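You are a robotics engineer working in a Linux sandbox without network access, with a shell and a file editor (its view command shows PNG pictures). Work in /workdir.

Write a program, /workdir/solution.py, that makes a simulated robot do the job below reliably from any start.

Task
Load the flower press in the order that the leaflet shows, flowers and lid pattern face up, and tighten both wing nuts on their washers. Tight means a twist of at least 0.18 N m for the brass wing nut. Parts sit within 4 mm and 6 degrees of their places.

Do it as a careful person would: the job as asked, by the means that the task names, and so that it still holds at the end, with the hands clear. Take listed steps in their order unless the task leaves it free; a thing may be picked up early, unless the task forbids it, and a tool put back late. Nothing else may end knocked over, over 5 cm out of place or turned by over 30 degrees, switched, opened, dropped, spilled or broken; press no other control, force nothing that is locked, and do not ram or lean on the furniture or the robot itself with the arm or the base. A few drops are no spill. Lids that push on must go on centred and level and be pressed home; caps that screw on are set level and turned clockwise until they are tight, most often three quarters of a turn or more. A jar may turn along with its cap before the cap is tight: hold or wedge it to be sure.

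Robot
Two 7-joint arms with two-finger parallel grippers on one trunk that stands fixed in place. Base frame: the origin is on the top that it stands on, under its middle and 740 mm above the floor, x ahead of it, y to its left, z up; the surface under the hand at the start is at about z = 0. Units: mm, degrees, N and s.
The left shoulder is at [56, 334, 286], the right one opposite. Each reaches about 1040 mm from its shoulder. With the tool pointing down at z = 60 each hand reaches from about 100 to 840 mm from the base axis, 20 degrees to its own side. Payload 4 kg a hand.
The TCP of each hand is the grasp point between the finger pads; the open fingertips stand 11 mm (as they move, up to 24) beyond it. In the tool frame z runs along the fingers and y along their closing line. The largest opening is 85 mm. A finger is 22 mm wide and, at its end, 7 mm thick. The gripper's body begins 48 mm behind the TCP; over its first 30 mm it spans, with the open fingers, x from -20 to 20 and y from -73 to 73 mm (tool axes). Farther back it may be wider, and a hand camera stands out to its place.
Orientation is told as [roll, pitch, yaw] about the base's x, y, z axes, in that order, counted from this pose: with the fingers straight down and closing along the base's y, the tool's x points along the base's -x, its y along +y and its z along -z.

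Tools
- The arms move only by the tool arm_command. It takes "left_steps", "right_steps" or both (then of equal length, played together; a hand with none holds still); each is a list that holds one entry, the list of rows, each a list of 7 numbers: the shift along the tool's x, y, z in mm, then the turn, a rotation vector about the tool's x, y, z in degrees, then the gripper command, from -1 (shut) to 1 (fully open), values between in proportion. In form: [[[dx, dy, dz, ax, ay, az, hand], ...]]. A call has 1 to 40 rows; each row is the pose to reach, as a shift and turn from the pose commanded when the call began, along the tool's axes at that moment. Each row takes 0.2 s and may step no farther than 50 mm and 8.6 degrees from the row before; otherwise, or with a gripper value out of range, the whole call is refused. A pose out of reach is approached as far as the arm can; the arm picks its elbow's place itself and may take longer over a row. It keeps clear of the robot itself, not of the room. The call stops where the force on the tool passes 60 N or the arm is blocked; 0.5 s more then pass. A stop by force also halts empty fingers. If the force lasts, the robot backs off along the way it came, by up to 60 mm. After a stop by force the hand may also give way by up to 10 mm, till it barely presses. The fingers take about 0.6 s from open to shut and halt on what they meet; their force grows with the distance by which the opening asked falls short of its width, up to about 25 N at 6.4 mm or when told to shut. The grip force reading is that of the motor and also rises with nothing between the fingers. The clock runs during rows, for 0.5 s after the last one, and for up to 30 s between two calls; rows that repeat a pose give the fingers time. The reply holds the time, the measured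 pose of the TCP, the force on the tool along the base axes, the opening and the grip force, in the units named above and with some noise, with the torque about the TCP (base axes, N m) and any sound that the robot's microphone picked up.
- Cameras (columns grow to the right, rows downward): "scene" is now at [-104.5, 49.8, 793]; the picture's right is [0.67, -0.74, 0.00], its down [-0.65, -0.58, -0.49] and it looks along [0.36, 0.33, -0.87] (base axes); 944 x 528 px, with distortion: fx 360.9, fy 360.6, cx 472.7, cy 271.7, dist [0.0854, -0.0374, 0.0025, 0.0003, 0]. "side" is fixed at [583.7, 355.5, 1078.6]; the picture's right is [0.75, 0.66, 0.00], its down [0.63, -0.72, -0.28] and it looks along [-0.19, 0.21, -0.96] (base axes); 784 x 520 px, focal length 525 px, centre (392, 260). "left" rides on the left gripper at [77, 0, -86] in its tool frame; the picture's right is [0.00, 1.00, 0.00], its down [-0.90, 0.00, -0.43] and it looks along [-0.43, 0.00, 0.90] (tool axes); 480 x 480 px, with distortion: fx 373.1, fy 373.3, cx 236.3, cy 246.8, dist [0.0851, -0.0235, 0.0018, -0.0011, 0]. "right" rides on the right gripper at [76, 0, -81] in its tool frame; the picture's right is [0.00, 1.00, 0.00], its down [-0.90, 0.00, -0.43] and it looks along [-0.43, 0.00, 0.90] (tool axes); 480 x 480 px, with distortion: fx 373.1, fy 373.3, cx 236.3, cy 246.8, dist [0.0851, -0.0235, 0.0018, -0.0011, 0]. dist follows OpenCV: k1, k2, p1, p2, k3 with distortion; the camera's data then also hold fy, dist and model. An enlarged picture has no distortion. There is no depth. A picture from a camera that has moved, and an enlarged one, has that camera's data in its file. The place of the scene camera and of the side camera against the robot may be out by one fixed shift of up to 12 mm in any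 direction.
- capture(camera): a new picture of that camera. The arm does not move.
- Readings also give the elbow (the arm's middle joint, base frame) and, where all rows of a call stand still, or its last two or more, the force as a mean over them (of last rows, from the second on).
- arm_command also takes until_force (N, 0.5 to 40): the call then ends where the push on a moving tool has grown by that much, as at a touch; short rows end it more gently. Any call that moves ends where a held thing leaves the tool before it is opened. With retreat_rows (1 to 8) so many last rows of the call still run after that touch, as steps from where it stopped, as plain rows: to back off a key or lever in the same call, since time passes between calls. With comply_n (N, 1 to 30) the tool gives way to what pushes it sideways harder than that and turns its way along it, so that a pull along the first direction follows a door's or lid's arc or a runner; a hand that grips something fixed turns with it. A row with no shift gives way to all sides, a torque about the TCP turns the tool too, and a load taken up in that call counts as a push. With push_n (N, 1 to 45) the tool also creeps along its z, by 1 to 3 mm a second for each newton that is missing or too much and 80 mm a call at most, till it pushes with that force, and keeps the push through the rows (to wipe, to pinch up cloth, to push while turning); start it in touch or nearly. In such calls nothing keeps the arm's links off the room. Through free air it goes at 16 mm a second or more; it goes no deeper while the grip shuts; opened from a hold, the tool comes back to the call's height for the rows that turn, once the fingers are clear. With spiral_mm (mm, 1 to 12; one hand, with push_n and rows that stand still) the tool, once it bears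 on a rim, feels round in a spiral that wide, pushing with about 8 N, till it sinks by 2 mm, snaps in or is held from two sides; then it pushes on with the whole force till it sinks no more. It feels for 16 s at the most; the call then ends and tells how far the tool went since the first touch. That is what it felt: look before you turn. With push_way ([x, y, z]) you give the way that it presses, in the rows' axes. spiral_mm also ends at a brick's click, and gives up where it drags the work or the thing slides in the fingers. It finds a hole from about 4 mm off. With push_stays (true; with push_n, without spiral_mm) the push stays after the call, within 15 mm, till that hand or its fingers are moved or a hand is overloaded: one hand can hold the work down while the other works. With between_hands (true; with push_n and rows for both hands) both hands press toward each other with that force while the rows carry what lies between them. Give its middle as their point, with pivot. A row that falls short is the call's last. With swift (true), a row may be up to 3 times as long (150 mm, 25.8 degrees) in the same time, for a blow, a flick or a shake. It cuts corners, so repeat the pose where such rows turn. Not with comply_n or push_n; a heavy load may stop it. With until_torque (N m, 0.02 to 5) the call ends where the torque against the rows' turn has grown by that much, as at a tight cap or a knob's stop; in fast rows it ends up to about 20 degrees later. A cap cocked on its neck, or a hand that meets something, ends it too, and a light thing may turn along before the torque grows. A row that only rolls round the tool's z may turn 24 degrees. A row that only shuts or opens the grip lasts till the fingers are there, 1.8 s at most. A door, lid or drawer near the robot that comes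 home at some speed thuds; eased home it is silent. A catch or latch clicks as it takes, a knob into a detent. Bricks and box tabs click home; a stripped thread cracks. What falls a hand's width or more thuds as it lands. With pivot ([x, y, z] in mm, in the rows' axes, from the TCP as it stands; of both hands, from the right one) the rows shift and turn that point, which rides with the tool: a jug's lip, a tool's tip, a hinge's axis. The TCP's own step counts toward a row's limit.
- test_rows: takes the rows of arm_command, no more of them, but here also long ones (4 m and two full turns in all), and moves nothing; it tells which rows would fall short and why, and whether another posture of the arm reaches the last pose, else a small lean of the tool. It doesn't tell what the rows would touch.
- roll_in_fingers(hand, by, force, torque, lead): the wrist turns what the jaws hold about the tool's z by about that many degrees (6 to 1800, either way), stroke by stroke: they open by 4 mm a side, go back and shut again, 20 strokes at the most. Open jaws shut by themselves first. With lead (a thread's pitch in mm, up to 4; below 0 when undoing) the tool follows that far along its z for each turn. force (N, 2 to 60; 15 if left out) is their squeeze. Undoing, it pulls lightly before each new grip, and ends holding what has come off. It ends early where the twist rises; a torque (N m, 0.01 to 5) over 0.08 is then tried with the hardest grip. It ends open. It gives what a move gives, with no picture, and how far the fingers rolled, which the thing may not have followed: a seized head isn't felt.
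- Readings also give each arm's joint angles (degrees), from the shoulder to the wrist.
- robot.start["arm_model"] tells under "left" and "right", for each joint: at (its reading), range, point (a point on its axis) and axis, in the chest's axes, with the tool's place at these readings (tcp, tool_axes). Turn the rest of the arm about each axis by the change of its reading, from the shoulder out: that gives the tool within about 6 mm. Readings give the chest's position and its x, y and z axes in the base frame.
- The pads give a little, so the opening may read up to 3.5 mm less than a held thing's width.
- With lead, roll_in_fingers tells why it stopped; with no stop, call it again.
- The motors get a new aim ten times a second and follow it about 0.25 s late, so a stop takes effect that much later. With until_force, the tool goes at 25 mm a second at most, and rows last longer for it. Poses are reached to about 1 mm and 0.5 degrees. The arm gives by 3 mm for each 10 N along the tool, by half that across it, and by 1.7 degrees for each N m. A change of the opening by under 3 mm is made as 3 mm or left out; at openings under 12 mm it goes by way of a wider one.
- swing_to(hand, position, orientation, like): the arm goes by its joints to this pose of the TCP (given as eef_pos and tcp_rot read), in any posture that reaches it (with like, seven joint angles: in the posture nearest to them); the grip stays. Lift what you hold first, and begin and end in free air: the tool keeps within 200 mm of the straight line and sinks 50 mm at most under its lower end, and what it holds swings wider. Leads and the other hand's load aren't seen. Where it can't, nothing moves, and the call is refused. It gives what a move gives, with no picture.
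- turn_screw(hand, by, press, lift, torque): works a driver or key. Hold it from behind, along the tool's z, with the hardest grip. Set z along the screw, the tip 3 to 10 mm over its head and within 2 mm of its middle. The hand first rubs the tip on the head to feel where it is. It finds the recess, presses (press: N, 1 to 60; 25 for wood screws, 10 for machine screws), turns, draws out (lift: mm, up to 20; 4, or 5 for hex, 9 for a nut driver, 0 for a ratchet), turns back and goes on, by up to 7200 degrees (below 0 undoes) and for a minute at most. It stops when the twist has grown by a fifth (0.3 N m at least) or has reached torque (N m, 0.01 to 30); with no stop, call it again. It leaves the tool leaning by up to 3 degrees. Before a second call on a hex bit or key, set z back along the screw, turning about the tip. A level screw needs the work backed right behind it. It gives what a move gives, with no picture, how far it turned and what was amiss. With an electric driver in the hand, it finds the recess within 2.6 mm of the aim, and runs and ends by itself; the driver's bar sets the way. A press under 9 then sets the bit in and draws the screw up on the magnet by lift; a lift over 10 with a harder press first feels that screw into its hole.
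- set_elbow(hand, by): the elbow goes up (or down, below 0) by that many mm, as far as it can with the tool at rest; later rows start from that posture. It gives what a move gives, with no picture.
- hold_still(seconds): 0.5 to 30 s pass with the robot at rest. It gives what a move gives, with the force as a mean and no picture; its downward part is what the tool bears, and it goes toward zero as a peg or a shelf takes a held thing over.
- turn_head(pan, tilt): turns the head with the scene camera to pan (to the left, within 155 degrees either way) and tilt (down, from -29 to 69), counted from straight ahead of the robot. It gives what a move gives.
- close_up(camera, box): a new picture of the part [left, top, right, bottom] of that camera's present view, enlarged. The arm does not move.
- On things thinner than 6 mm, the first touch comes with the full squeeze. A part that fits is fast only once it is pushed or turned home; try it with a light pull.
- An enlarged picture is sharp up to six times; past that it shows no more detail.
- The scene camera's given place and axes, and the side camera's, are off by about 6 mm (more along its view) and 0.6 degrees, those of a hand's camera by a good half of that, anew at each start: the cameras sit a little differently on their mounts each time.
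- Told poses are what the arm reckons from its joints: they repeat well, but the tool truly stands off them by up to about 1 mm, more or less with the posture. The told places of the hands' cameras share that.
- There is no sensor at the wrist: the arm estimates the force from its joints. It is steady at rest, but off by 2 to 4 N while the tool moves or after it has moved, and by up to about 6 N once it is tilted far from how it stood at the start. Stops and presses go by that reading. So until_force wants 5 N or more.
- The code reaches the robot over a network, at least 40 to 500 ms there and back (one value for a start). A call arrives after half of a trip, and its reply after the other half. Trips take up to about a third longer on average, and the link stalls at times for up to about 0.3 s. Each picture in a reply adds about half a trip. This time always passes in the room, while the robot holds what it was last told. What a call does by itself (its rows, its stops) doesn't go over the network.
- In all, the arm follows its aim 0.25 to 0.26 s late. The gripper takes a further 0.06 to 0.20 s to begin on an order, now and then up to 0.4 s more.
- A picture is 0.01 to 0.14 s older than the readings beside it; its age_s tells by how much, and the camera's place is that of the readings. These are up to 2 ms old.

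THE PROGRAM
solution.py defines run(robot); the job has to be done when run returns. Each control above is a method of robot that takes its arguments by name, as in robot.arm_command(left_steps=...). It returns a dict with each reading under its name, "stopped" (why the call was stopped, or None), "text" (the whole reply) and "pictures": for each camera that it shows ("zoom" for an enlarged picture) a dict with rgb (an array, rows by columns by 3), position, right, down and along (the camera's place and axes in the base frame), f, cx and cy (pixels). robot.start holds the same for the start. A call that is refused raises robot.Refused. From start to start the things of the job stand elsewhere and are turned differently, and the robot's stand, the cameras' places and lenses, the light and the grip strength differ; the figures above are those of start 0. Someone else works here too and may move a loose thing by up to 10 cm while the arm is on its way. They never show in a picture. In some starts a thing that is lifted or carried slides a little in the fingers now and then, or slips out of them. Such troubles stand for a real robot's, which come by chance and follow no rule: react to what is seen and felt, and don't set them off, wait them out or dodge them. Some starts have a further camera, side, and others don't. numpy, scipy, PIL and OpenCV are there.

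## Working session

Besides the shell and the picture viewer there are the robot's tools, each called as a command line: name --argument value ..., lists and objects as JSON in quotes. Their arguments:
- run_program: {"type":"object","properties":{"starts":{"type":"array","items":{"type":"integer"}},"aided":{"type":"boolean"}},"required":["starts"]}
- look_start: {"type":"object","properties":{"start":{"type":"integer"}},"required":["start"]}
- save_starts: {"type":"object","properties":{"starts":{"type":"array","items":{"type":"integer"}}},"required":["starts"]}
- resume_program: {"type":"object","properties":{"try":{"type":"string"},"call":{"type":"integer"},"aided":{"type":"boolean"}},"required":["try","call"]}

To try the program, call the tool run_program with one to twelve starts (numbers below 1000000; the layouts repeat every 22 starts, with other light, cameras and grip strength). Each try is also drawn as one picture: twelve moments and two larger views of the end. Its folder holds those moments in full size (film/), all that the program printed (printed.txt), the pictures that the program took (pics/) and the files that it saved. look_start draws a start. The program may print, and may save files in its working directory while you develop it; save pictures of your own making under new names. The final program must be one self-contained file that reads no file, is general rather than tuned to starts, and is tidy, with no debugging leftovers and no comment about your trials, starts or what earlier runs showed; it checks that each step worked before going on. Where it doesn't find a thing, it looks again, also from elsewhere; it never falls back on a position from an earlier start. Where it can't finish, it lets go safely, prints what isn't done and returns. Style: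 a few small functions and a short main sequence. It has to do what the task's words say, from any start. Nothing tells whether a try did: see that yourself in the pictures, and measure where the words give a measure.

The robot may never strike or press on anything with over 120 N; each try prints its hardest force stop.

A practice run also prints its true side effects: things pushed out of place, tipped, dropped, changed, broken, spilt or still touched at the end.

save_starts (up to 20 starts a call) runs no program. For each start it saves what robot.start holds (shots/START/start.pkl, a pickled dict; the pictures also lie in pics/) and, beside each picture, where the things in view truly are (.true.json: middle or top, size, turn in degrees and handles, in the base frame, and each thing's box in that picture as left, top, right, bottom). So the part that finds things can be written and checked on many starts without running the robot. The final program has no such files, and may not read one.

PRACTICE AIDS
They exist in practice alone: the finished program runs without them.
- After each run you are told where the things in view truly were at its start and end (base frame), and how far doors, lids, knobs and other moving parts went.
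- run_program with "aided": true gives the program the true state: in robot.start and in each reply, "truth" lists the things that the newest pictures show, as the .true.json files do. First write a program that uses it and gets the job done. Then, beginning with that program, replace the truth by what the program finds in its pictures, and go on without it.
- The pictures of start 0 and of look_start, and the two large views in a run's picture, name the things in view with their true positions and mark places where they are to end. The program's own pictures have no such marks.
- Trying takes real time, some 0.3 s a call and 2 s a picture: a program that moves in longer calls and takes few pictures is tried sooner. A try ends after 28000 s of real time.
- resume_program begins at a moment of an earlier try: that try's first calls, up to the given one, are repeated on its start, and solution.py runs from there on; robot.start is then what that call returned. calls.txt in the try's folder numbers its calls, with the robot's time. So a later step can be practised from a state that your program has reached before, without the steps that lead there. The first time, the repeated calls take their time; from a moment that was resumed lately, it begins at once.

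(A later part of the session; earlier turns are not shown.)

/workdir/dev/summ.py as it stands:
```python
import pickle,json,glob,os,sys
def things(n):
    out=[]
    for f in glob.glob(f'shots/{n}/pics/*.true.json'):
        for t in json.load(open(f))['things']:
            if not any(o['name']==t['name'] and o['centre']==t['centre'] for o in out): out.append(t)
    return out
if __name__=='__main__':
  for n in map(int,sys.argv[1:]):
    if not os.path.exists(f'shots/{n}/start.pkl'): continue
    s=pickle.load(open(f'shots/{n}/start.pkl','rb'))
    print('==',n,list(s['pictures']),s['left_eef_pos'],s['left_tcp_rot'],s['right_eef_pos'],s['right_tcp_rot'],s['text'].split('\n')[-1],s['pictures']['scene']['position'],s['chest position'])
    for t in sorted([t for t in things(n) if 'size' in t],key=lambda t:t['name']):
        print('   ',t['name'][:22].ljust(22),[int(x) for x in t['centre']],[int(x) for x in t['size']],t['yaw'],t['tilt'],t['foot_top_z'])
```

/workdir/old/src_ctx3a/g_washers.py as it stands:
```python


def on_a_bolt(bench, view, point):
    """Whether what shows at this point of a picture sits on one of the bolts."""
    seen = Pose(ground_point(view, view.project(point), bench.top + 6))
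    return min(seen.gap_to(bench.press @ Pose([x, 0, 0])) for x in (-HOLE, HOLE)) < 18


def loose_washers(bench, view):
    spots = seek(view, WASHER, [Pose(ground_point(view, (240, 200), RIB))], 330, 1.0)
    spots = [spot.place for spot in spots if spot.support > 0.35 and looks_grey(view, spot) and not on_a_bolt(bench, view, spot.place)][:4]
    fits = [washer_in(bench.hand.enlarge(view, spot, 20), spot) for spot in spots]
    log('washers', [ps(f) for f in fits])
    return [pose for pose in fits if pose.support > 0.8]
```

```bash
cd /workdir; cat src/e_layers.py src/f_small.py src/g_washers.py
```

```text
# Loading the layers

def edge_grip(layer, thickness, lean, flip):
    """The tool's pose that holds a layer by the middle of its long edges."""
    dip = thickness + 1.5 - 6 * abs(np.sin(np.radians(lean)))
    return layer @ Pose([0, 0, -dip], attitude(flip, lean)) @ Pose([0, 0, -finger_length(WIDTH)])


def easiest_grip(bench, layer, thickness):
    """How well the arm can take a layer and bring it to the press, and with which lean and from which end."""
    hand, seat = bench.hand, bench.press + UP * (bench.top + thickness)

    def ease(pose, lean, flip):
        grip = edge_grip(pose, thickness, lean, flip)
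        return min(hand.ease(grip), hand.ease(grip.lifted_to(105)))

    return max((min(ease(layer, lean, flip), max(ease(seat, lean, 0), ease(seat, lean, 180)), 16.0)
                - abs(lean) / 10 + ease(layer, lean, flip) / 1000, lean, flip) for lean in range(-36, 37, 6) for flip in (0, 180))


def find_layer(bench, kind):
    """Hover over a loose layer of this kind; tell its pose and the pose that grips it."""
    hand, thickness, last = bench.hand, THICKNESS[kind], None

    def found(view):
        bench.take_in(view)
        return kind in dict(bench.layers)

    for _ in range(4):
        if kind not in dict(bench.layers):
            bench.survey(found, last and last.place)
        last = max((pose for k, pose in bench.layers if k == kind), key=lambda pose: easiest_grip(bench, pose, thickness))
        bench.layers = [(k, known) for k, known in bench.layers if known is not last]
        _, lean, flip = easiest_grip(bench, last, thickness)
        hand.travel(edge_grip(last, thickness, lean, flip) @ Pose([0, 0, -110]))
        view = hand.look()
        pose = refine([view], LAYER, last, (8, 8, 6, 0, 0, 4), 9)
        pose = refine([view], LAYER, pose, (2, 2, 3, 2, 2, 1), 2, 0.5)
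        log('layer', kind, ps(pose), kind_of(view, pose), lean, flip)
        if pose.support > 0.75 and kind_of(view, pose) == kind and has_holes(view, pose):
            pose = pose if pose.tilt > 2 else Pose(pose.place, spin(pose.yaw))
            return pose, edge_grip(pose, thickness, lean, flip)
        save(view, 'layerbad', guess=_pl(last))
        bench.take_in(view)
    raise Trouble(f'no {kind} layer is to be found')


def check_layer(bench):
    """Measure how the layer sits in the fingers; tell the picture."""
    view = bench.hand.look()
    bench.measure_held(view, LAYER, (5, 1.5, 3, 1.5, 4, 1.5), 0.4)
    return view


def thread_layer(bench, thickness):
    """Lower the held layer over both bolts and let it go on the stack."""
    hand = bench.hand

    def tool_at(height, flip):
        return bench.press @ Pose([0, 0, height + thickness], spin(flip)) @ bench.held.inverse()

    bench.find_press()
    flip = max((0, 180), key=lambda flip: min(hand.ease(tool_at(z, flip)) for z in (bench.top, BOLT_TOP + 15)))
    hand.travel(tool_at(BOLT_TOP + 15, flip))
    check_layer(bench)
    hand.sink(tool_at(BOLT_TOP + 2, flip))
    touched = hand.feel(hand.trimmed(tool_at(BOLT_TOP - thickness - 7, flip)))
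    say(hand, 'entered')
    view = check_layer(bench)
    layer = bench.press.inverse() @ view.tool @ bench.held
    log('through', ps(layer)[:-11])
    holes = layer.at(block([-HOLE, HOLE], [0], [-thickness]))
    expect(not touched and holes[:, 2].max() < BOLT_TOP - 2.5, 'the layer caught on a bolt')
    near = max(bench.bolt(-1), bench.bolt(1), key=lambda tip: tip.place @ view.tool.axes[:, 0])
    tip = bolt_tip(hand, view, near, 3.0)
    log('tip', (tip.place - near.place) @ bench.press.axes, round(tip.support, 2))
    expect(tip.support > 0.6, 'the bolts have not come through the layer')
    fingertips = bench.held.inverse().at(block([-11, 11], [0], [finger_length(WIDTH)]))
    hand.feel(hand.trimmed(tool_at(bench.top + 0.7 - min(fingertips[:, 2].min() + thickness, 0), flip)))
    say(hand, 'down')
    bench.release(72)


def load_layer(bench, kind):
    """Take a layer up by its long edges and put it on the stack."""
    bench.hand.grip(72)
    layer, grip = find_layer(bench, kind)
    bench.pinch(layer, block([-90, 90], [-29, 29], [0, -THICKNESS[kind]]), grip, WIDTH, 0)
    check_layer(bench)
    thread_layer(bench, THICKNESS[kind])


def layer_is_on(bench, kind):
    """Whether a layer of this kind now lies face up on the stack, over both bolts; if so the stack has grown by it."""
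    view = bench.find_press()
    seat = bench.press + UP * (bench.top + THICKNESS[kind])
    board = refine([view], BOARD, seat, (1, 1, 3, 0, 0, 1), 3, 0.6)
    off = (seat.inverse() @ board).place
    log('ON?', kind, kind_of(view, board), off, round(board.support, 2))
    if board.support < 0.8 or kind_of(view, board) != kind or norm(off[:2]) > 3 or abs(off[2]) > 2.5:
        save(view, 'noton', guess=_pl(seat))
        return False
    bench.top += THICKNESS[kind]
    return True


# Seeing the washers and the wing nuts

WASHER_WIDTH, WASHER_THICKNESS, DECK, RIB = 20.0, 2.0, 8.0, 15.0
RIM = ring(WASHER_WIDTH / 2, UP * WASHER_THICKNESS, 48)
WASHER_CORNERS = np.vstack([RIM, RIM * [1, 1, 0]])
WASHER = Shape([RIM, ring(3.4, UP * WASHER_THICKNESS)], [WASHER_CORNERS], pitch=0.5)
HARDWARE_BLOCK = Shape([rounded(190, 44, 1)], pitch=2.0)

SPAN, HUB_HEIGHT, LEAD_IN, PITCH = 34.0, 10.0, 4.0, 1.0
WING = np.array([(x, y, z) for x, z in ((4.8, 1.7), (12, 4.5), (16.5, 10), (17, 14.9), (15, 18), (11, 18), (4.8, 9))
                 for y in (-1.7, 1.7)])
HUB = np.vstack([ring(6.95, count=36), ring(6, UP * HUB_HEIGHT, 36)])
NUT = Shape([ring(6, UP * HUB_HEIGHT), ring(3.25, UP * HUB_HEIGHT)], [HUB, WING, WING * [-1, 1, 1]], pitch=0.5)
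NUT_CORNERS = np.vstack(NUT.solids)
NUT_MIDDLE = UP * 9


def ground_point(view, pixel, height):
    """Where the ray through a pixel meets a level plane."""
    ray = view.axes @ np.append((np.array(pixel) - view.centre) / view.focal, 1)
    return view.eye + ray * (height - view.eye[2]) / ray[2]


def slid_to(view, point, height):
    """The point at this height that shows at the same place of the picture."""
    return view.eye + (point - view.eye) * (height - view.eye[2]) / (point[2] - view.eye[2])


def looks_grey(view, washer):
    face = washer.at(ring(6.5, UP * WASHER_THICKNESS))
    return np.ptp(np.log(np.median(view.pixels(view.project(face)), axis=0) + 8)) < 0.4


def washer_in(view, point, radius=8.0):
    """The steel washer near this point; its pose is that of its underside."""
    pose = locate(view, WASHER, [Pose(point)], radius, 0.4, (2, 2, 6, 0, 0, 0))
    pose = refine([view], WASHER, pose, (1, 1, 6, 0, 0, 0), 0.8, 0.2) if pose.support else pose
    pose.support *= looks_grey(view, pose)
    return pose


def brass_spots(view):
    """The middles of nut-sized patches of brass colour, the largest first, taken to lie on the table."""
    centre = ground_point(view, (240, 200), 7)
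    x, y, colours, shows = view.plan(Pose(centre), [min(norm(centre - view.eye), 400)] * 2)
    red, green, blue = np.moveaxis(np.log(colours + 6), -1, 0)
    brass = shows & (green - blue > 0.5) & (green - blue > 1.2 * (red - green))
    labels, _ = ndimage.label(ndimage.binary_dilation(brass, iterations=4))
    sizes = np.bincount(labels[brass], minlength=1)
    return [centre + [x[labels == k].mean(), y[labels == k].mean(), 0] for k in np.argsort(-sizes) if 12 < sizes[k] < 900][:8]


def nut_in(view, point, radius=14.0, known=None):
    """The wing nut near this point, lying or standing; its pose is that of its seating face."""
    lying = [Pose(point, spin(yaw) @ turn([95, 0, 0])) @ Pose(-NUT_MIDDLE) for yaw in range(0, 360, 12)]
    standing = [Pose(point, spin(yaw)) @ Pose(-NUT_MIDDLE) for yaw in range(0, 180, 12)]
    rough = seek(view, NUT, lying, radius + 9, 0.5)[:2] + seek(view, NUT, standing, radius, 0.5)[:1]
    rough += [pose.turned([tip, 0, 0]) for pose in rough[:1] for tip in (-16, 12)] + ([known] if known else [])
    fits = [refine([view], NUT, pose, (4, 4, 4, 6, 6, 6), 2.5, 0.4) for pose in rough]
    fits = [refine([view], NUT, pose, (4, 4, 4, 6, 6, 6), 1.0, 0.25) for pose in fits if pose.support > 0.4]
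    return max(fits + [Pose(point)], key=lambda pose: pose.support * min(pose.seen + 0.4, 1))


def resting_place(bench, view, spot):
    """Where a spot that was taken to be on the table really is if the press covers it; None if it is on a bolt."""
    on_lid = slid_to(view, spot, bench.top + 6)
    if min(Pose(on_lid).gap_to(bench.bolt(end)) for end in (-1, 1)) < 20:
        return None
    return on_lid if bench.clearance(on_lid) == 0 else spot


def close_look(bench, point, half):
    """An enlarged picture round a point, less what the press hides of it."""
    close = bench.hand.enlarge(bench.hand.look(), point, half)
    if bench.clearance(point) > 0:
        close.hide(bench.press.at(block([-89, 89], [-28, 28], [BASE, bench.top + 1])))
    return close


def check_part(bench, shape):
    """Measure how a washer or a nut sits in the fingers; tell the picture."""
    view = bench.hand.look()
    close = bench.hand.enlarge(view, (view.tool @ bench.held).at(bench.load.mean(0)), 23)
    bench.measure_held(close, shape, (2, 2, 2, 5, 5, 5), 0.18)
    return view


def put_on_bolt(bench, end, shape, depth):
    """Lower the held washer or nut over a bolt, to this far under its tip, and let it go."""
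    hand = bench.hand
    bench.find_press()
    tip, axes = bench.bolt(end), spin((hand.aim @ bench.held).yaw)

    def tool_at(height):
        return Pose(tip.place + UP * height, axes) @ bench.held.inverse()

    for nudge in (0, 0.9, -0.9):
        hand.travel(tool_at(28))
        view = check_part(bench, shape)
        tip = bolt_tip(hand, view, bench.bolt(end), 4.0)
        log('tip', tip.place - bench.bolt(end).place, round(tip.support, 2))
        expect(tip.support > 0.6, 'the bolt is not where it was')
        tip = tip + hand.aim.axes[:, 0] * nudge
        hand.sink(tool_at(2))
        hand.feel(hand.trimmed(tool_at(-depth)), 6)
        say(hand, 'lowered')
        check_part(bench, shape)
        part = hand.now @ bench.held
        log('part', part.place - tip.place, round(part.tilt, 1))
        if part.place[2] < tip.place[2] - 2 and part.gap_to(tip) < 2:
            return bench.release(hand.gap + 12)
    raise Trouble('the part does not go over the bolt')


# Fitting the washers

def loose_washer(bench, view):
    """A washer of this picture that is not on a bolt, turned along the block that it lies on."""
    for spot in seek(view, WASHER, [Pose(ground_point(view, (240, 200), RIB))], 330, 1.0):
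        place = resting_place(bench, view, spot.place)
        if spot.support > 0.35 and looks_grey(view, spot) and place is not None:
            washer = washer_in(bench.hand.enlarge(view, place, 20), place)
            log('washer?', round(spot.support, 2), ps(washer))
            if washer.support > 0.75:
                under = slid_to(view, washer.place, RIB) + UP * (DECK - RIB)
                deck = locate(view, HARDWARE_BLOCK, [Pose(under, spin(yaw)) for yaw in range(0, 180, 3)], 32, 1.0, (2, 2, 0, 0, 0, 3))
                log('deck', ps(deck))
                return Pose(washer.place, deck.axes)
    return None


def rim_grip(washer, flip):
    """The grip on a washer's rim that keeps the fingers beside the rib under it."""
    return washer @ Pose(UP * -1.5, attitude(90 + flip)) @ Pose([0, 0, -finger_length(WASHER_WIDTH)])


def fit_washer(bench, end):
    """Find a washer, take it by its rim and put it on a bolt."""
    hand = bench.hand
    hand.grip(WASHER_WIDTH + 12)
    washer = bench.survey(lambda view: loose_washer(bench, view), bench.press.place)
    if not bench.open_side.any():
        way = (bench.press.place - washer.place) * [1, 1, 0]
        bench.open_side = way / norm(way)
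    flip = max((0, 180), key=lambda flip: bench.merit(rim_grip(washer, flip)))
    hand.travel(rim_grip(washer, flip) @ Pose([0, 0, -50]))
    seen = washer_in(close_look(bench, washer.place, 22), washer.place, 10)
    log('washer', ps(seen))
    expect(seen.support > 0.7, 'the washer is not where it was')
    washer = Pose(seen.place, washer.axes)
    bench.pinch(washer, WASHER_CORNERS, rim_grip(washer, flip), WASHER_WIDTH, 2.8)
    check_part(bench, WASHER)
    put_on_bolt(bench, end, WASHER, BOLT_TOP - bench.top - 2.5)


def washer_is_on(bench, end):
    """Whether a washer lies flat on the lid round this bolt."""
    view = bench.find_press()
    seat = bench.bolt(end, bench.top)
    washer = washer_in(bench.hand.enlarge(view, seat.place, 18), seat.place, 4)
    log('WASHER ON?', washer.place - seat.place, round(washer.support, 2))
    return washer.support > 0.6 and norm(washer.place - seat.place) < 3
```

```bash
cd /workdir; cat src/h_nuts.py src/z_main.py dev/dbg.py dev/mk.py dev/ld.py dev/lg.sh
```

```text
# Standing a wing nut up and setting it on its bolt

def loose_nut(bench, view):
    """A nut of this picture that is not on a bolt; one that lies on the lid comes first."""
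    places = [resting_place(bench, view, spot) for spot in brass_spots(view)]
    for place in sorted((place for place in places if place is not None), key=lambda place: bench.clearance(place) > 0):
        nut = nut_in(bench.hand.enlarge(view, place, 36), place)
        log('nut?', place, ps(nut))
        if nut.support > 0.6 and nut.seen > 0.7:
            return nut
    return None


def settled(bench, view, nut):
    """The nut's pose slid along the line of sight until it rests on the surface that it is nearest to."""
    low = nut.at(NUT_CORNERS)[:, 2].min()
    drop = min((level - low for level in (0, DECK, bench.press.place[2] + bench.top)), key=abs)
    return Pose(slid_to(view, nut.place, nut.place[2] + drop), nut.axes) if abs(drop) < 3 else nut


def close_in(bench, nut, grip_for):
    """Hover a little way behind the grip for a nut, and measure the nut until both agree."""
    for _ in range(3):
        grip = grip_for(nut)
        expect(bench.hand.ease(grip) > -3, 'the nut is out of reach as it lies')
        bench.hand.travel(grip @ Pose([0, 0, -50]))
        close = close_look(bench, nut.at(NUT_MIDDLE), 32)
        seen = nut_in(close, nut.at(NUT_MIDDLE), 12, nut)
        log('nut', ps(seen))
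        if seen.support < 0.8:
            save(close, 'nutbad', guess=_pl(nut))
        expect(seen.support > 0.6, 'the nut is not where it was')
        nut = settled(bench, close, seen if seen.axes[:, 0] @ nut.axes[:, 0] > 0 else seen.turned(UP * 180))
        change = grip.inverse() @ grip_for(nut)
        if norm(change.place) < 6 and norm(turn_of(change.axes)) < 8:
            return nut
    raise Trouble('the nut does not keep still')


def top_grip(nut, twist):
    """The grip from above, turned by this much from the line of the wings; also the width and the depth that it takes."""
    corners, axes = nut.at(NUT_CORNERS), attitude(nut.yaw + 90 + twist)
    across = corners @ axes[:, 1]
    middle = (corners[across < across.min() + 1].mean(0) + corners[across > across.max() - 1].mean(0)) / 2
    tips = max(corners[:, 2].min() + 1.2, middle[2] - 8)
    return Pose([*middle[:2], tips + finger_length(np.ptp(across))], axes), np.ptp(across), middle[2] - tips


def best_twist(bench, nut, twists):
    """The twist whose grip clears the press and has not failed before, as near to the line of the wings as may be."""
    def worth(twist):
        grip, width, _ = top_grip(nut, twist)
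        links = grip.at(block([-20, 0, 20], np.linspace(-1, 1, 13) * (width / 2 + 42), [0]))
        room = min(bench.clearance(links), 5) if nut.place[2] < bench.top - 5 else 5
        failed = any(grip.gap_to(miss) < 15 and abs(grip.axes[:, 1] @ miss.axes[:, 1]) > 0.8 for miss in bench.misses)
        return 10 * room - 20 * failed + bench.merit(grip) - abs(wrap(twist, 180)) / 20

    return max(twists, key=worth)


def take_from_above(bench, nut, twists):
    twist = best_twist(bench, nut, twists)
    log('twist', twist)
    bench.hand.grip(top_grip(nut, twist)[1] + 10)
    nut = close_in(bench, nut, lambda nut: top_grip(nut, twist)[0])
    grip, width, depth = top_grip(nut, twist)
    bench.pinch(nut, NUT_CORNERS, grip, width, depth - 1)


def leaning_grip(nut):
    """The grip on a lying nut's wing tips from which the hand can stand it up."""
    corner = Pose(nut.at(UP * 14.5), attitude(bearing(nut.axes[:, 2]), 50)).lifted_to(nut.at(NUT_CORNERS)[:, 2].min() + 1)
    return corner @ Pose([11, 0, -finger_length(SPAN)])


def over_lid(bench, end, axes):
    """The tool's pose with these axes that holds the nut just over the middle of the lid, a little towards one end."""
    nut = Pose([0, 0, 0], axes) @ bench.held
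    fingertips = block([-11, 11], [0], [finger_length(bench.hand.gap)]) @ axes.T
    low = np.vstack([nut.at(NUT_CORNERS), fingertips])[:, 2].min()
    return Pose(bench.press.at([15 * end, 0, bench.top + 0.6 - low]) - nut.at(NUT_MIDDLE) * [1, 1, 0], axes)


def set_down(bench, pose):
    """Lower the held nut to the lid and let it go; tell where it is."""
    hand = bench.hand
    hand.travel(pose + UP * 20)
    hand.feel(hand.trimmed(pose), 6)
    say(hand, 'set down')
    nut = hand.now @ bench.held
    expect(bench.holds(), 'the nut has slipped out of the fingers')
    bench.release(SPAN + 11)
    return nut


def carry_to_lid(bench, end, nut):
    """Bring a nut to the lid, with its wings to a side from which the hand can lean in."""
    take_from_above(bench, nut, range(0, 360, 30))
    bench.find_press()

    def worth(pose):
        laid = pose @ bench.held
        grips = [leaning_grip(Pose(laid.place, spin(play) @ laid.axes)) for play in (-20, 20) if laid.tilt > 45]
        return min(bench.merit(grip) for grip in grips + [pose]) + sum(bench.hand.ease(grip) for grip in grips) / 100

    return set_down(bench, max((over_lid(bench, end, attitude(yaw)) for yaw in range(0, 360, 10)), key=worth))


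def stand_up(bench, end, nut):
    """Take a nut that lies on the lid with the hand leaning one way, and set it down with the hand leaning the other."""
    nut = close_in(bench, nut, leaning_grip)
    bench.pinch(nut, NUT_CORNERS, leaning_grip(nut), SPAN, 2.5)
    check_part(bench, NUT)
    yaw, lean, _ = angles_of(bench.hand.aim.axes)
    lean = max(lean - (bench.hand.aim @ bench.held).tilt + 10, -40)
    poses = (over_lid(bench, end, attitude(yaw + k, lean)) for k in sorted(range(-180, 180, 15), key=abs))
    nut = set_down(bench, max(poses, key=bench.merit))
    return Pose(nut.place, spin(nut.yaw))


def fit_nut(bench, end):
    """Find a wing nut, get it upright and set it on a bolt."""
    nut = carry_to_lid(bench, end, bench.survey(lambda view: loose_nut(bench, view), bench.press.place))
    if nut.tilt > 45:
        nut = stand_up(bench, end, nut)
    take_from_above(bench, nut, (0, 180))
    check_part(bench, NUT)
    expect((bench.hand.aim @ bench.held).tilt < 15, 'the nut did not stay upright')
    bench.bolts_bare = False
    put_on_bolt(bench, end, NUT, LEAD_IN - 0.4)


def nut_on(bench, end):
    """The nut that stands on this bolt, or None."""
    view = bench.find_press()
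    guess = bench.bolt(end, BOLT_TOP - LEAD_IN - 3)
    nut = nut_in(bench.hand.enlarge(view, guess.at(NUT_MIDDLE), 28), guess.at(NUT_MIDDLE), 6)
    log('NUT ON?', ps(nut), nut.place - guess.place)
    return nut if nut.support > 0.6 and nut.tilt < 8 and nut.gap_to(guess) < 3 and nut.place[2] < BOLT_TOP - 2 else None


# Tightening

PUSH, TIGHT, LEAST_TIGHT = 40.0, 0.42, 0.27


def on_wings(nut, turned=0.0, depth=-1.5, lean=(0, 0, 0)):
    """The tool's pose with the wings between the fingertips, which are aimed this far under the top of the hub."""
    hub = Pose(nut.place + UP * (HUB_HEIGHT - depth), turn(lean) @ attitude(nut.yaw - turned))
    return hub @ Pose([0, 0, -finger_length(4)])


def reach_over(bench, end):
    """Measure the nut on a bolt from close by, and bring the open fingers round it with half a turn to go."""
    hand, nut = bench.hand, nut_on(bench, end)
    expect(nut, 'there is no nut on the bolt')
    flip = max((0, 180), key=lambda flip: min(hand.ease(on_wings(nut, flip + turned)) for turned in range(0, 181, 15)))
    nut = nut.turned(UP * flip)
    hand.grip(SPAN + 11)
    hand.travel(on_wings(nut) + UP * 45)
    nut = refine([close_look(bench, nut.at(NUT_MIDDLE), 26)], NUT, nut, (2, 2, 2, 2, 2, 4), 2.5, 0.25)
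    log('over', ps(nut))
    expect(nut.support > 0.6, 'the nut is not where it was')
    nut = Pose(nut.place, spin(nut.yaw))
    hand.sink(on_wings(nut))
    return nut


def shut_on_wings(hand):
    hand.grip(0)
    expect(2 < hand.gap < 6, 'the fingers have not shut on the wings')


def let_go_of_wings(hand, nut, turned):
    """Take the weight off before opening, and open wide before rising."""
    hand.move(on_wings(nut, turned, 1), step=6)
    hand.grip(SPAN + 11)


def swing_back(hand, nut):
    """Go back by half a turn with the fingers open; tell the nut's pose one stroke further down."""
    nut = nut + UP * -PITCH / 2
    hand.play([on_wings(nut, turned) for turned in (*np.linspace(180, 0, 9), 0)])
    return nut


def free_stroke(hand, nut):
    """Half a turn of a nut that runs freely, under a light push that keeps the press still."""
    shut_on_wings(hand)
    hand.play([on_wings(nut, turned, 5.5) for turned in (0, *np.linspace(0, 180, 9), 180)])
    say(hand, 'free')
    let_go_of_wings(hand, nut, 180)


def press_has_turned(bench):
    lid = bench.press + UP * bench.top
    seen = refine([bench.hand.look()], BOARD, lid, (3, 3, 0, 0, 0, 4), 6, 0.8)
    log('   lid', round(wrap(seen.yaw - lid.yaw), 1), round(seen.support, 2), round(seen.seen, 2))
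    return seen.support < 0.6 or abs(wrap(seen.yaw - lid.yaw)) > 5


def firm_stroke(bench, end, nut, twists):
    """Up to half a turn in small steps, noting the twist; tell whether the nut is tight.

    The hand bears down hard and leans towards the far end of the press, so that the table's friction holds it."""
    hand, give, lean = bench.hand, np.zeros(3), bench.press.axes[:, 1] * -3 * end
    shut_on_wings(hand)
    try:
        for turned in [0] * 5 + list(range(10, 181, 10)):
            give += (hand.force - UP * PUSH) / [3, 3, 4] * (0.3 if turned else 1)
            expect(not hand.move(on_wings(nut, turned, 0, lean) + give, step=4), 'the hand was stopped on the nut')
            twists += [hand.torque[2]] if turned else []
            log('  firm', turned, hand.force, hand.torque[2], give, hand.gap, round(wrap(angles_of(hand.now.axes)[0] - nut.yaw + turned), 1))
            if np.mean(twists[-3:]) > TIGHT:
                return True
            if turned and turned % 30 == 0 and press_has_turned(bench):
                expect(np.mean(twists[-3:]) > LEAST_TIGHT, 'the press turns along before the nut is tight')
                return True
        return False
    finally:
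        let_go_of_wings(hand, nut, turned)


def tighten_nut(bench, end):
    """Run a nut down its bolt and tighten it on its washer."""
    hand, twists = bench.hand, [0.0, 0.0]
    nut = reach_over(bench, end)
    seat = bench.press.place[2] + bench.top + WASHER_THICKNESS
    while min(nut.place[2], BOLT_TOP - LEAD_IN) > seat + 1.7 * PITCH:
        free_stroke(hand, nut)
        nut = swing_back(hand, nut)
    ck(bench, f'rundown{end}')
    for _ in range(7):
        if firm_stroke(bench, end, nut, twists):
            print(f'A wing nut is tight at {np.mean(twists[-3:]):.2f} N m.')
            bench.tight.add(end)
            return
        nut = swing_back(hand, nut)
    raise Trouble('the nut does not get tight')


def nut_is_tight(bench, end):
    """Whether this bolt's nut has taken the twist and sits down on its washer."""
    nut = end in bench.tight and nut_on(bench, end)
    return nut and nut.place[2] < bench.press.place[2] + bench.top + WASHER_THICKNESS + 2


# The job

def achieve(bench, act, is_done, item, tries=5):
    """Do a step until a look shows that it is done; tell whether it is."""
    acted = False
    for _ in range(tries):
        try:
            if not acted:
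                acted = True
                act(bench, item)
            if is_done(bench, item):
                return True
            acted = False
        except Trouble as trouble:
            print(f'Trying again: {trouble}.')
            log('TROUBLE', trouble, bench.hand.reply['time'], bench.hand.reply['stopped'])
            with contextlib.suppress(Trouble):
                bench.recover()
    return False


def steps_of_job():
    steps = [('find the press', lambda bench, _: bench.calibrate(), lambda bench, _: bench.hand.mount.any(), None)]
    steps += [(f'load layer {k + 1} ({kind})', load_layer, layer_is_on, kind) for k, kind in enumerate(LEAFLET_ORDER)]
    steps += [(f'fit the {name} washer', fit_washer, washer_is_on, end) for name, end in ENDS]
    for name, end in ENDS:
        steps += [(f'set on the {name} wing nut', fit_nut, nut_on, end), (f'tighten the {name} wing nut', tighten_nut, nut_is_tight, end)]
    return steps


def run(robot):
    side = 'left' if robot.start['pictures']['scene']['along'][1] > 0 else 'right'
    bench, steps = Bench(Hand(robot, side)), steps_of_job()
    while steps and achieve(bench, *steps[0][1:], tries=10):
        log('DONE', steps[0][0], bench.hand.reply['time'])
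        steps.pop(0)
        ck(bench, f'left{len(steps)}')
    bench.hand.move(bench.hand.aim.lifted_to(max(bench.hand.aim.place[2], 220)))
    print('Not done: ' + '; '.join(step[0] for step in steps) if steps else 'The press is loaded and both wing nuts are tight.')


import pickle as _pk
np.set_printoptions(precision=2,suppress=True,linewidth=200)
_N=[0]
def save(view,name,**extra):
    _N[0]+=1
    d={k:v for k,v in view.__dict__.items() if k not in('colour','clear')}
    d.update(tool=(view.tool.place,view.tool.axes),told=(view.told.place,view.told.axes),**extra)
    _pk.dump(d,open(f'v{_N[0]:03d}_{name}.pkl','wb'))
LOG=open('log.txt','w')
def log(*a):
    print(*a,file=LOG,flush=True)
def ps(p): return f'{p.place} ypr{angles_of(p.axes@DOWNWARD)} s{p.support:.2f}/{p.seen:.2f}'
def say(h,tag):
    log(f"{h.reply['time']:.0f}s",tag,h.now.place,angles_of(h.now.axes).round(1),'err',h.now.place-h.aim.place,'gap',h.gap,'F',h.force,'T',h.torque,'q',h.joints.round().astype(int),(h.reply['stopped'] or '')[:100])
def _pl(p): return None if p is None else [p.place.tolist(),np.asarray(p.axes).tolist()]
def _up(p): return None if p is None else Pose(p[0],np.array(p[1]))
def ck(b,name):
    h=b.hand
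    d=dict(side=h.side,shoulder=h.shoulder.tolist(),mount=h.mount.tolist(),camera=_pl(h.camera),aim=_pl(h.aim),aim_gap=h.aim_gap,time=h.reply['time'],bench={})
    for k,v in b.__dict__.items():
        if isinstance(v,Pose): d['bench'][k]=('P',_pl(v))
        elif isinstance(v,set): d['bench'][k]=('V',v)
        elif isinstance(v,np.ndarray): d['bench'][k]=('A',v.tolist())
        elif isinstance(v,(int,float,str,type(None))): d['bench'][k]=('V',float(v) if isinstance(v,float) else v)
    h.note(h.robot.hold_still(seconds=0.5))
    d['time']=h.reply['time']
    open(f'ck_{name}.txt','w').write(repr(d))
def resume(robot,d):
    h=Hand.__new__(Hand);h.robot=robot;h.side=d['side'];h.sign=1 if h.side=='left' else -1
    h.shoulder=np.array(d['shoulder']);h.mount=np.array(d['mount']);h.camera=_up(d['camera'])
    h.note(robot.hold_still(seconds=0.5));h.aim=_up(d['aim']) or h.now;h.aim_gap=d['aim_gap']
    b=Bench(h)
    for k,(t,v) in d['bench'].items(): setattr(b,k,_up(v) if t=='P' else np.array(v) if t=='A' else v)
    return b
import sys,glob
src=''.join(open(f).read() for f in sorted(glob.glob('/workdir/src/*.py')))+open('/workdir/dev/dbg.py').read()
if len(sys.argv)>2:
    txt=open(f'/workdir/runs/{sys.argv[2]}/ck_{sys.argv[3]}.txt').read()
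    src+='STATE='+txt+'\n'
    import numpy as np
    t=eval(txt)['time']
    calls=[l.split() for l in open(f'/workdir/runs/{sys.argv[2]}/calls.txt') if l[0].isdigit()]
    c=[l for l in calls if l[3]=='hold_still' and abs(float(l[1])-t)<0.6]
    print('resume at',c)
if sys.argv[1]!='-': src+=open(f'/workdir/dev/{sys.argv[1]}.py').read()
open('/workdir/solution.py','w').write(src)
import sys,glob,pickle,numpy as np,cv2,os,time
sys.path.insert(0,'/workdir/dev')
from mont import mont
np.set_printoptions(precision=2,suppress=True,linewidth=200)
for _f in sorted(glob.glob('/workdir/src/*.py')): exec(compile(open(_f).read(),_f,'exec'))
def log(*a): print(*a)
def load(path,mount=None):
    d=pickle.load(open(path,'rb'))
    v=View.__new__(View);v.__dict__.update(d)
    if 'tcp' in d: v.tool=Pose(d['tcp'],d['tool'])
    else: v.tool=Pose(*d['tool'])
    v.told=Pose(*d['told'])
    if mount is not None: v.correct(mount)
    v.prepare();return v
def bgr(v): return np.ascontiguousarray(v.rgb[:,:,::-1])
def draw(v,shape,pose,im=None,col=(0,255,0),up=1):
    if im is None:
        im=bgr(v);im[v.clear==0]=im[v.clear==0]//4*3+np.array([0,0,40],np.uint8)
        im=cv2.resize(im,None,fx=up,fy=up,interpolation=cv2.INTER_CUBIC)
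    if pose is not None:
        pts,_=shape.edges(v,pose)
        for u in ((v.project(pose.at(pts))+.5)*up-.5).round().astype(int):
            if 0<=u[0]<im.shape[1] and 0<=u[1]<im.shape[0]: im[u[1],u[0]]=col
    return im
def ps(p): return f'{p.place} ypr{angles_of(p.axes@DOWNWARD)} s{p.support:.2f}/{p.seen:.2f}'
for d in "$@"; do echo "== $d $(grep -c '^DONE' $d/log.txt) $(grep '^DONE' $d/log.txt | tail -1) | $(tr '\n' ' ' < $d/printed.txt | cut -c1-600)"; done
```

```bash
cd /workdir; grep -n -A60 'DONE fit the first washer' runs/026_start0/log.txt | cut -c1-220 | head -70
```

```text
171:DONE fit the first washer 367.4
172-washer? 0.74 [409.93 412.46  16.13] ypr[0. 0. 0.] s0.93/1.00
173-deck [434.67 408.3    8.  ] ypr[170.23   0.     0.  ] s0.99/0.85
174-washer [408.43 411.47  15.6 ] ypr[0. 0. 0.] s0.96/1.00
175-382s gripped [409.7 411.   41.1] [-99.7  -0.4   0.1] err [ 1.05 -0.03  1.89] gap 0.0 F [0.5 0.8 5.8] T [ 0.11 -0.05  0.09] q [  1  34  20 123 -27  27 -40] 
176-TROUBLE the fingers closed on nothing 382.5 stopped in row 3 (left hand): the held thing left the tool; the commanded pose is now the measured one
177-top [422.06 601.11  52.93] ypr[111.48   0.     0.  ] s1.00/1.00
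178-bolts [421.96 599.8    0.44] ypr[111.06   0.     0.  ] s0.00/0.00 [np.float64(0.88), np.float64(0.88)] 146.04
179-WASHER ON? [0. 0. 0.] 0.0
180-washer? 0.77 [410.94 412.24  15.95] ypr[0. 0. 0.] s0.94/1.00
181-deck [434.87 408.39   8.  ] ypr[170.22   0.     0.  ] s0.99/0.85
182-washer [409.21 411.37  15.5 ] ypr[0. 0. 0.] s0.98/1.00
183-401s gripped [409.4 411.4  38.9] [-99.8   0.1   0.1] err [ 0.03  0.19 -0.2 ] gap 19.9 F [0.2 0.9 0.8] T [-0.11 -0.05 -0.03] q [  0  34  19 123 -24  26 -43] 
184-held [-0.24  0.07  0.23] ypr[ 0.19  0.41 -0.25] 0.99 0.64 19.9 0 0
185-TROUBLE the arm met something on its way 403.8 stopped in row 2 (left hand): the held thing left the tool; the commanded pose is now the measured one
186-top [422.31 601.19  52.98] ypr[111.47   0.     0.  ] s1.00/1.00
187-bolts [422.25 599.94   0.58] ypr[111.05   0.     0.  ] s0.00/0.00 [np.float64(0.83), np.float64(0.87)] 146.12
188-WASHER ON? [-11.02   9.74 -31.41] 0.0
189-washer? 0.73 [407.56 412.78  15.93] ypr[0. 0. 0.] s0.91/1.00
190-deck [430.09 409.03   8.  ] ypr[170.25   0.     0.  ] s0.93/0.88
191-washer [406.01 412.01  15.33] ypr[0. 0. 0.] s0.95/1.00
192-422s gripped [406.4 412.   40.8] [-99.8  -0.1   0.4] err [0.42 0.37 2.05] gap 0.0 F [0.4 0.9 5. ] T [0.01 0.16 0.08] q [ -1  34  17 124 -23  25 -44] 
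193-TROUBLE the fingers closed on nothing 423.4 None
194-top [422.27 601.14  52.69] ypr[111.46   0.     0.  ] s1.00/1.00
195-bolts [422.15 599.83   0.16] ypr[111.06   0.     0.  ] s0.00/0.00 [np.float64(0.83), np.float64(0.86)] 145.64
196-WASHER ON? [-10.69   9.45 -31.  ] 0.0
197-washer? 0.69 [416.75 416.07  19.94] ypr[0. 0. 0.] s0.33/1.00
198-washer? 0.51 [345.07 663.48  14.35] ypr[0. 0. 0.] s0.24/1.00
199-washer? 0.49 [343.71 640.92   8.  ] ypr[0. 0. 0.] s0.00/1.00
200-washer? 0.43 [323.6  646.52 -45.28] ypr[0. 0. 0.] s0.00/1.00
201-washer? 0.65 [419.98 407.15  -2.25] ypr[0. 0. 0.] s0.23/1.00
202-washer? 0.48 [343.82 656.92  17.37] ypr[0. 0. 0.] s0.16/1.00
203-washer? 0.45 [347.65 644.69 -15.2 ] ypr[0. 0. 0.] s0.26/1.00
204-washer? 0.44 [ 14.92 449.71   0.48] ypr[0. 0. 0.] s0.27/1.00
205-washer? 0.4 [347.1  644.46 -11.95] ypr[0. 0. 0.] s0.23/1.00
206-washer? 0.77 [416.98 408.95  15.03] ypr[0. 0. 0.] s0.41/1.00
207-washer? 0.65 [574.04  -0.98  33.79] ypr[0. 0. 0.] s0.42/1.00
208-washer? 0.62 [614.2   -8.24  30.62] ypr[0. 0. 0.] s0.35/1.00
209-washer? 0.51 [662.25 140.69  -7.15] ypr[0. 0. 0.] s0.29/1.00
210-washer? 0.49 [656.37 229.64   7.01] ypr[0. 0. 0.] s0.28/1.00
211-washer? 0.48 [457.62  16.27  32.3 ] ypr[0. 0. 0.] s0.19/1.00
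212-washer? 0.46 [521.57  33.29   9.12] ypr[0. 0. 0.] s0.33/1.00
213-washer? 0.43 [361.7  368.13  21.46] ypr[0. 0. 0.] s0.00/1.00
214-washer? 0.43 [542.8  189.24  -7.38] ypr[0. 0. 0.] s0.26/1.00
215-washer? 0.46 [352.09 655.91 -15.34] ypr[0. 0. 0.] s0.00/1.00
216-washer? 0.45 [ 19.1  444.73  -0.01] ypr[0. 0. 0.] s0.25/1.00
217-washer? 0.44 [142.15 693.41 -15.71] ypr[0. 0. 0.] s0.00/1.00
218-washer? 0.39 [249.6  684.39 -20.51] ypr[0. 0. 0.] s0.00/1.00
219-washer? 0.37 [-91.07 639.45  16.24] ypr[0. 0. 0.] s0.00/1.00
220-washer? 0.71 [412.4  407.04   2.39] ypr[0. 0. 0.] s0.32/1.00
221-washer? 0.39 [653.89 265.58  15.61] ypr[0. 0. 0.] s0.26/1.00
222-washer? 0.39 [782.81 227.71  -6.65] ypr[0. 0. 0.] s0.25/1.00
223-washer? 0.37 [779.65 284.61  13.1 ] ypr[0. 0. 0.] s0.20/1.00
224-washer? 0.8 [413.1  412.69  29.43] ypr[0. 0. 0.] s0.44/1.00
225-washer? 0.58 [241.24 191.45  66.87] ypr[0. 0. 0.] s0.32/1.00
226-TROUBLE not all that is needed can be seen 465.6 None
227-top [422.29 601.22  52.84] ypr[111.49   0.     0.  ] s1.00/1.00
228-bolts [422.28 599.91   0.31] ypr[111.05   0.     0.  ] s0.00/0.00 [np.float64(0.83), np.float64(0.86)] 146.13
229-WASHER ON? [-3.11  0.85 -9.84] 0.0
230-washer? 0.67 [416.8  415.09  19.24] ypr[0. 0. 0.] s0.31/1.00
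231-washer? 0.51 [343.31 663.56   8.1 ] ypr[0. 0. 0.] s0.00/1.00
```

```bash
cd /workdir; grep -n -B22 'DONE fit the first washer' runs/026_start0/log.txt | cut -c1-220; python dev/summ.py 0 | tail -8
```

```text
149-through [ 0.35  0.14 58.05] ypr[-0.22  0.26 -0.42]
150-tip [-0.79 -0.    0.  ] 0.91
151-331s down [422.  601.2  64.1] [-68.9  -0.3  -0.3] err [-0.15  0.53  0.03] gap 54.0 F [1.1 1.6 0. ] T [-0.2   0.13  0.1 ] q [-14  41  35 104 -33  45 -44] 
152-top [422.16 601.27  52.94] ypr[111.46   0.     0.  ] s1.00/1.00
153-bolts [422.06 599.94   0.5 ] ypr[111.06   0.     0.  ] s0.00/0.00 [np.float64(0.86), np.float64(0.86)] 145.91
154-ON? lid lid [ 1.21 -0.57 -0.16] 1.0
155-DONE load layer 8 (lid) 335.5
156-washer? 0.94 [459.05 404.41  17.12] ypr[0. 0. 0.] s0.95/1.00
157-deck [434.59 408.14   8.  ] ypr[170.22   0.     0.  ] s1.00/0.86
158-washer [457.67 403.01  15.25] ypr[0. 0. 0.] s0.95/1.00
159-350s gripped [457.3 402.8  38.1] [-99.8   0.1   0.1] err [-0.2   0.01 -0.2 ] gap 19.9 F [1.  0.1 1.4] T [0.02 0.23 0.01] q [  7  38  25 115 -29  32 -42] 
160-held [0.27 0.32 0.42] ypr[ 0.33  0.43 -0.09] 0.98 0.63 19.9 0 0
161-top [422.08 601.07  52.93] ypr[111.44   0.     0.  ] s1.00/1.00
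162-bolts [422.54 600.24   0.78] ypr[111.05   0.     0.  ] s0.00/0.00 [np.float64(0.82), np.float64(0.86)] 146.24
163-held [ 0.01  0.15 -0.25] ypr[ 0.29 -0.26 -0.09] 0.98 0.63 19.9 -1 0
164-tip [-0.45 -0.87  0.  ] 0.87
165-364s lowered [448.6 531.6  78.5] [-159.5   -0.3   -0.1] err [0.04 0.44 0.17] gap 19.9 F [ 0.4 -0.4  0.8] T [ 0.01 -0.01  0.08] q [-17  35  16 106 -14  41  20] 
166-held [-0.01 -0.36  0.52] ypr[ 0.06 -0.02 -0.22] 0.9 0.63 19.9 0 0
167-part [ 0.29  0.38 -9.44] 0.1
168-top [422.26 601.15  52.81] ypr[111.47   0.     0.  ] s1.00/1.00
169-bolts [422.19 599.77   0.38] ypr[111.06   0.     0.  ] s0.00/0.00 [np.float64(0.89), np.float64(0.85)] 145.66
170-WASHER ON? [ 0.27  0.56 -0.01] 0.89
171:DONE fit the first washer 367.4
    flower press base      [422, 599, 33] [176, 54, 65] 111.0 0 [0.0, 65.0]
    flower press leaflet   [451, 209, 133] [420, 193, 265] 173.0 0 [0.0, 265.0]
    pink viola blotter     [192, 669, 14] [176, 54, 3] 175.0 0 [12.0, 15.0]
    ribbed drying rack     [182, 545, 6] [114, 312, 12] 175.0 0 [0.0, 12.0]
    steel washer           [457, 402, 16] [20, 19, 2] 170.0 0 [15.0, 17.0]
    steel washer           [408, 411, 16] [20, 19, 2] 170.0 0 [15.0, 17.0]
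    white tray             [580, -35, 12] [200, 150, 24] 0.0 0 [0.0, 24.0]
    wooden press lid       [658, 400, 17] [176, 54, 10] -176.0 0 [12.0, 22.0]
```

```bash
cd /workdir; ls runs/026_start0 | head -30 | tr '\n' ' '; ls runs/026_start0/pics | wc -l; awk '$2>372 && $2<386' runs/026_start0/calls.txt | cut -c1-160; ls runs/026_start0/pics | grep png | sed -n 95,125p | tr '\n' ' '
```

```text
calls.txt ck_left10.txt ck_left11.txt ck_left12.txt ck_left13.txt ck_left14.txt ck_left5.txt ck_left6.txt ck_left7.txt ck_left8.txt ck_left9.txt film film.png log.txt pics printed.txt solution.py 488
308 372.1 s close_up
309 375.8 s arm_command
310 377.0 s arm_command
311 377.1 s capture
312 377.3 s close_up
313 378.4 s arm_command
314 380.4 s arm_command
315 381.6 s arm_command
316 382.5 s arm_command
317 383.7 s arm_command
318 385.1 s arm_command
240_zoom.png 246_left.png 251_left.png 253_left.png 255_zoom.png 256_zoom.png 260_left.png 265_left.png 266_zoom.png 271_left.png 272_zoom.png 273_zoom.png 277_left.png 282_left.png 285_left.png 286_zoom.png 287_zoom.png 290_left.png 295_left.png 296_zoom.png 301_left.png 302_zoom.png 303_zoom.png 307_left.png 308_zoom.png 311_left.png 312_zoom.png 317_left.png 318_zoom.png 321_left.png 322_zoom.png 
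```

```bash
cd /workdir; grep -n -A200 'DONE fit the second washer' runs/026_start9/log.txt | grep -v '  firm\|free' | cut -c1-200 | head -90
```

```text
188:DONE fit the second washer 485.6
189-nut? [ 451.76 -648.37    7.  ] [ 455.4  -646.53    9.46] ypr[95.2   0.19  0.79] s0.95/1.00
190-twist 0
191-nut [ 455.35 -644.54    7.46] ypr[95.26  0.23  0.75] s0.96/1.00
192-504s gripped [ 455.8 -644.8   36.5] [-175.    -0.1    0. ] err [-0.03 -0.68  0.38] gap 33.7 F [-0.3  1.8  1.3] T [-0.35 -0.03  0.  ] q [-24  47  23  94 -24  44  64] 
193-top [ 584.03 -570.69   51.9 ] ypr[51.77  0.    0.  ] s1.00/1.00
194-bolts [ 584.28 -570.19   -0.7 ] ypr[51.72  0.    0.  ] s0.00/0.00 [np.float64(0.85), np.float64(0.86)] 145.56
195-517s set down [ 574.9 -581.2   81.7] [89.8 -0.2  0. ] err [-0.09  0.54  0.32] gap 33.7 F [-1.3  0.2 -1.1] T [-0.02 -0.19 -0.07] q [-14  49  22  77 -20  58 -50] 
196-twist 0
197-nut [ 574.68 -581.13   52.34] ypr[-0.02  0.08  0.35] s0.95/1.00
198-528s gripped [ 574.2 -581.4   80. ] [89.8  0.2  0.2] err [-0.21  0.01  0.27] gap 33.7 F [ 0.3 -0.2  0.6] T [-0.07 -0.02 -0.01] q [-14  49  22  77 -20  58 -50] 
199-held [-0.28 -0.27  0.7 ] ypr[ 0.1  -0.35 -0.01] 0.95 0.8 33.7 0 0
200-top [ 584.38 -570.84   51.9 ] ypr[51.81  0.    0.  ] s1.00/1.00
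201-held [-0.06  0.04 -0.04] ypr[ 0.08  0.2  -0.07] 0.92 0.8 33.7 0 0
202-tip [-0.51  0.79  0.  ] 0.74
203-542s lowered [ 538.9 -627.5   88.2] [141.3   0.4   0.5] err [-0.06  0.03  0.1 ] gap 33.7 F [ 0.2 -0.4  0.9] T [ 0.01  0.08 -0.01] q [-26  46  10  79  -8  55  -1] 
204-held [0.02 0.07 0.  ] ypr[ 0.09 -0.1   0.14] 0.96 0.8 33.7 -1 -7
205-part [ 0.03  0.04 -3.5 ] 0.2
206-top [ 583.72 -570.97   51.9 ] ypr[51.45  0.    0.  ] s1.00/1.00
207-NUT ON? [ 538.87 -627.42   61.39] ypr[51.55  0.02  0.27] s0.94/1.00 [0.65 0.64 4.08]
208-DONE set on the first wing nut 547.9
209-top [ 583.86 -571.2    51.9 ] ypr[51.44  0.    0.  ] s0.99/1.00
210-NUT ON? [ 538.91 -627.66   61.15] ypr[51.52  0.01  0.32] s0.95/1.00 [0.55 0.62 3.84]
211-over [ 538.55 -627.75   61.19] ypr[-128.26    0.01    0.22] s0.96/1.00
232-   lid -0.4 1.0 0.47
236-   lid -0.7 1.0 0.44
240-   lid -2.0 1.0 0.32
242-top [ 584.89 -569.79   51.9 ] ypr[52.  0.  0.] s0.26/1.00
243-  board lid [ 589.13 -575.98   52.76] ypr[45.16  0.08  0.23] s1.00/1.00 0.72 False
244-top [ 589.21 -575.01   52.6 ] ypr[45.16  0.    0.  ] s1.00/1.00
245-NUT ON? [ 538.83 -626.98   54.68] ypr[133.06   0.13   0.74] s0.94/1.00 [ 1.1  -0.21 -3.32]
246-DONE tighten the first wing nut 731.4
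247-nut? [ 292.66 -451.19    7.  ] [ 287.57 -451.49   -1.04] ypr[161.67   0.07 -11.68] s0.40/0.84
248-nut? [ 752.22 -387.26    7.  ] [ 760.81 -371.55   -2.26] ypr[ 22.72   7.69 102.68] s0.74/0.74
249-twist 0
250-nut [ 760.04 -375.01    6.29] ypr[18.41 -0.11 95.36] s0.97/1.00
251-nut [ 760.17 -374.69    6.77] ypr[18.51  0.09 95.41] s0.93/1.00
252-759s gripped [ 766.3 -387.4   30.8] [108.6   0.   -0.3] err [ 2.04 -1.06  6.26] gap 15.0 F [ 0.9 -0.4  5.4] T [-0.11  0.05 -0.11] q [ -7  73  -9  31   9  77 -69] 
253-top [ 589.08 -575.1    52.6 ] ypr[45.17  0.    0.  ] s1.00/1.00
254-773s set down [ 599.1 -559.3   83.6] [-99.7   0.1  -0.1] err [ 0.49 -0.16 -0.38] gap 15.0 F [-0.4  1.1 -0.5] T [-0.24 -0.05 -0.07] q [-31  51 -15  72  14  59  94] 
255-nut [ 594.13 -562.05   60.65] ypr[103.98  -5.77  96.66] s0.83/1.00
256-TROUBLE the nut is out of reach as it lies 786.1 None
257-top [ 589.38 -575.11   52.6 ] ypr[45.2  0.   0. ] s1.00/1.00
258-NUT ON? [ 640.83 -523.32   67.  ] ypr[0. 0. 0.] s0.00/0.00 [0. 0. 9.]
259-nut? [ 602.62 -560.     58.6 ] [ 593.31 -562.25   58.18] ypr[104.73  -2.7   95.6 ] s0.98/1.00
260-twist 0
261-nut [ 593.64 -561.97   59.55] ypr[104.48   0.13  95.66] s0.95/1.00
262-810s gripped [ 605.6 -559.6   76.6] [-165.5    0.2    0.3] err [ 0.06 -0.2  -0.44] gap 34.0 F [-0.1  0.1  0. ] T [-0.15 -0.05 -0.14] q [-30  52 -15  71  14  58  28] 
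263-top [ 588.97 -575.11   52.6 ] ypr[45.23  0.    0.  ] s1.00/1.00
264-823s set down [ 601.3 -562.    77.7] [-99.8   0.   -0.1] err [ 0.4  -0.33 -0.07] gap 34.0 F [1.4 0.3 0.1] T [-0.03  0.23 -0.08] q [-38  54 -30  71  28  62  85] 
265-nut [ 599.48 -573.99   59.7 ] ypr[166.59  -0.62  95.43] s0.95/1.00
266-842s gripped [ 605.2 -549.5   76.9] [76.4 49.9 -0.2] err [-0.04 -0.05  0.07] gap 34.0 F [5.  3.1 1. ] T [-0.32  0.19 -0.34] q [  10   62   18   72   36   66 -124] 
267-held [ 0.05  0.51 -0.25] ypr[-0.89 -0.66  0.28] 0.95 0.86 34.0 0 0
268-857s set down [ 595.1 -548.7   80.9] [-73.3 -36.   -0. ] err [-0.15  0.   -0.27] gap 34.0 F [2.5 1.9 1.4] T [-0.23  0.2  -0.23] q [-16  46 -17  98  71  48  56] 
269-twist 0
270-nut [ 598.86 -563.88   52.95] ypr[18.39  0.09  0.32] s0.96/1.00
271-872s gripped [ 598.5 -564.    81.2] [108.3  -0.1  -0. ] err [-0.12 -0.15  0.08] gap 33.7 F [-0.3  0.9  0.7] T [-0.22 -0.04 -0.05] q [-24  50   0  72   0  58 -48] 
272-held [-0.11 -0.22  0.21] ypr[ 0.06 -0.51 -0.12] 0.94 0.81 33.7 0 0
273-top [ 589.06 -575.22   52.6 ] ypr[45.19  0.    0.  ] s1.00/1.00
274-held [-0.02  0.11 -0.14] ypr[0.01 0.04 0.07] 0.95 0.81 33.7 0 0
275-tip [ 1.14 -0.19  0.  ] 0.81
276-886s lowered [ 641.1 -523.7   89.1] [135.4   0.1   0.5] err [-0.02 -0.05 -0.57] gap 33.7 F [0.7 0.  1.1] T [ 0.01  0.06 -0.05] q [-21  53  -6  64   6  63 -30] 
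277-held [ 0.05 -0.07  0.24] ypr[ 0.05 -0.16  0.06] 0.95 0.81 33.7 0 0
278-part [-0.42 -0.15 -4.15] 0.1
279-top [ 588.55 -575.37   52.6 ] ypr[45.36  0.    0.  ] s1.00/1.00
280-NUT ON? [ 640.45 -523.49   60.81] ypr[45.79  0.56  0.3 ] s0.95/1.00 [ 0.61 -0.07  2.81]
281-DONE set on the second wing nut 889.2
282-top [ 588.47 -575.4    52.6 ] ypr[45.36  0.    0.  ] s1.00/1.00
283-NUT ON? [ 640.34 -523.47   60.52] ypr[45.77  0.56  0.26] s0.94/1.00 [ 0.57 -0.01  2.52]
284-over [ 640.96 -523.71   61.03] ypr[-134.41   -0.15    0.66] s0.95/1.00
303-   lid -6.1 0.99 0.31
304-TROUBLE the press turns along before the nut is tight 1032.7 None
305-top [ 583.28 -569.76   52.6 ] ypr[39.74  0.    0.  ] s0.99/1.00
306-NUT ON? [ 640.29 -523.12   55.79] ypr[15.86  0.27  0.16] s0.95/1.00 [ 0.88 -0.04 -2.21]
307-over [ 641.09 -523.66   56.  ] ypr[-164.17    0.21    0.37] s0.95/1.00
316-   lid -0.3 1.0 0.36
320-   lid -0.4 1.0 0.25
324-   lid -0.5 1.0 0.41
328-   lid -0.5 1.0 0.44
332-   lid -0.5 1.0 0.51
336-   lid -0.4 1.0 0.48
345-   lid -0.6 1.0 0.36
349-   lid -0.6 1.0 0.25
353-   lid -0.6 1.0 0.41
357-   lid -0.6 1.0 0.45
361-   lid -0.7 1.0 0.51
365-   lid -0.6 1.0 0.48
374-   lid -0.8 0.92 0.37
378-   lid -1.1 1.0 0.24
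382-   lid -2.7 1.0 0.38
```

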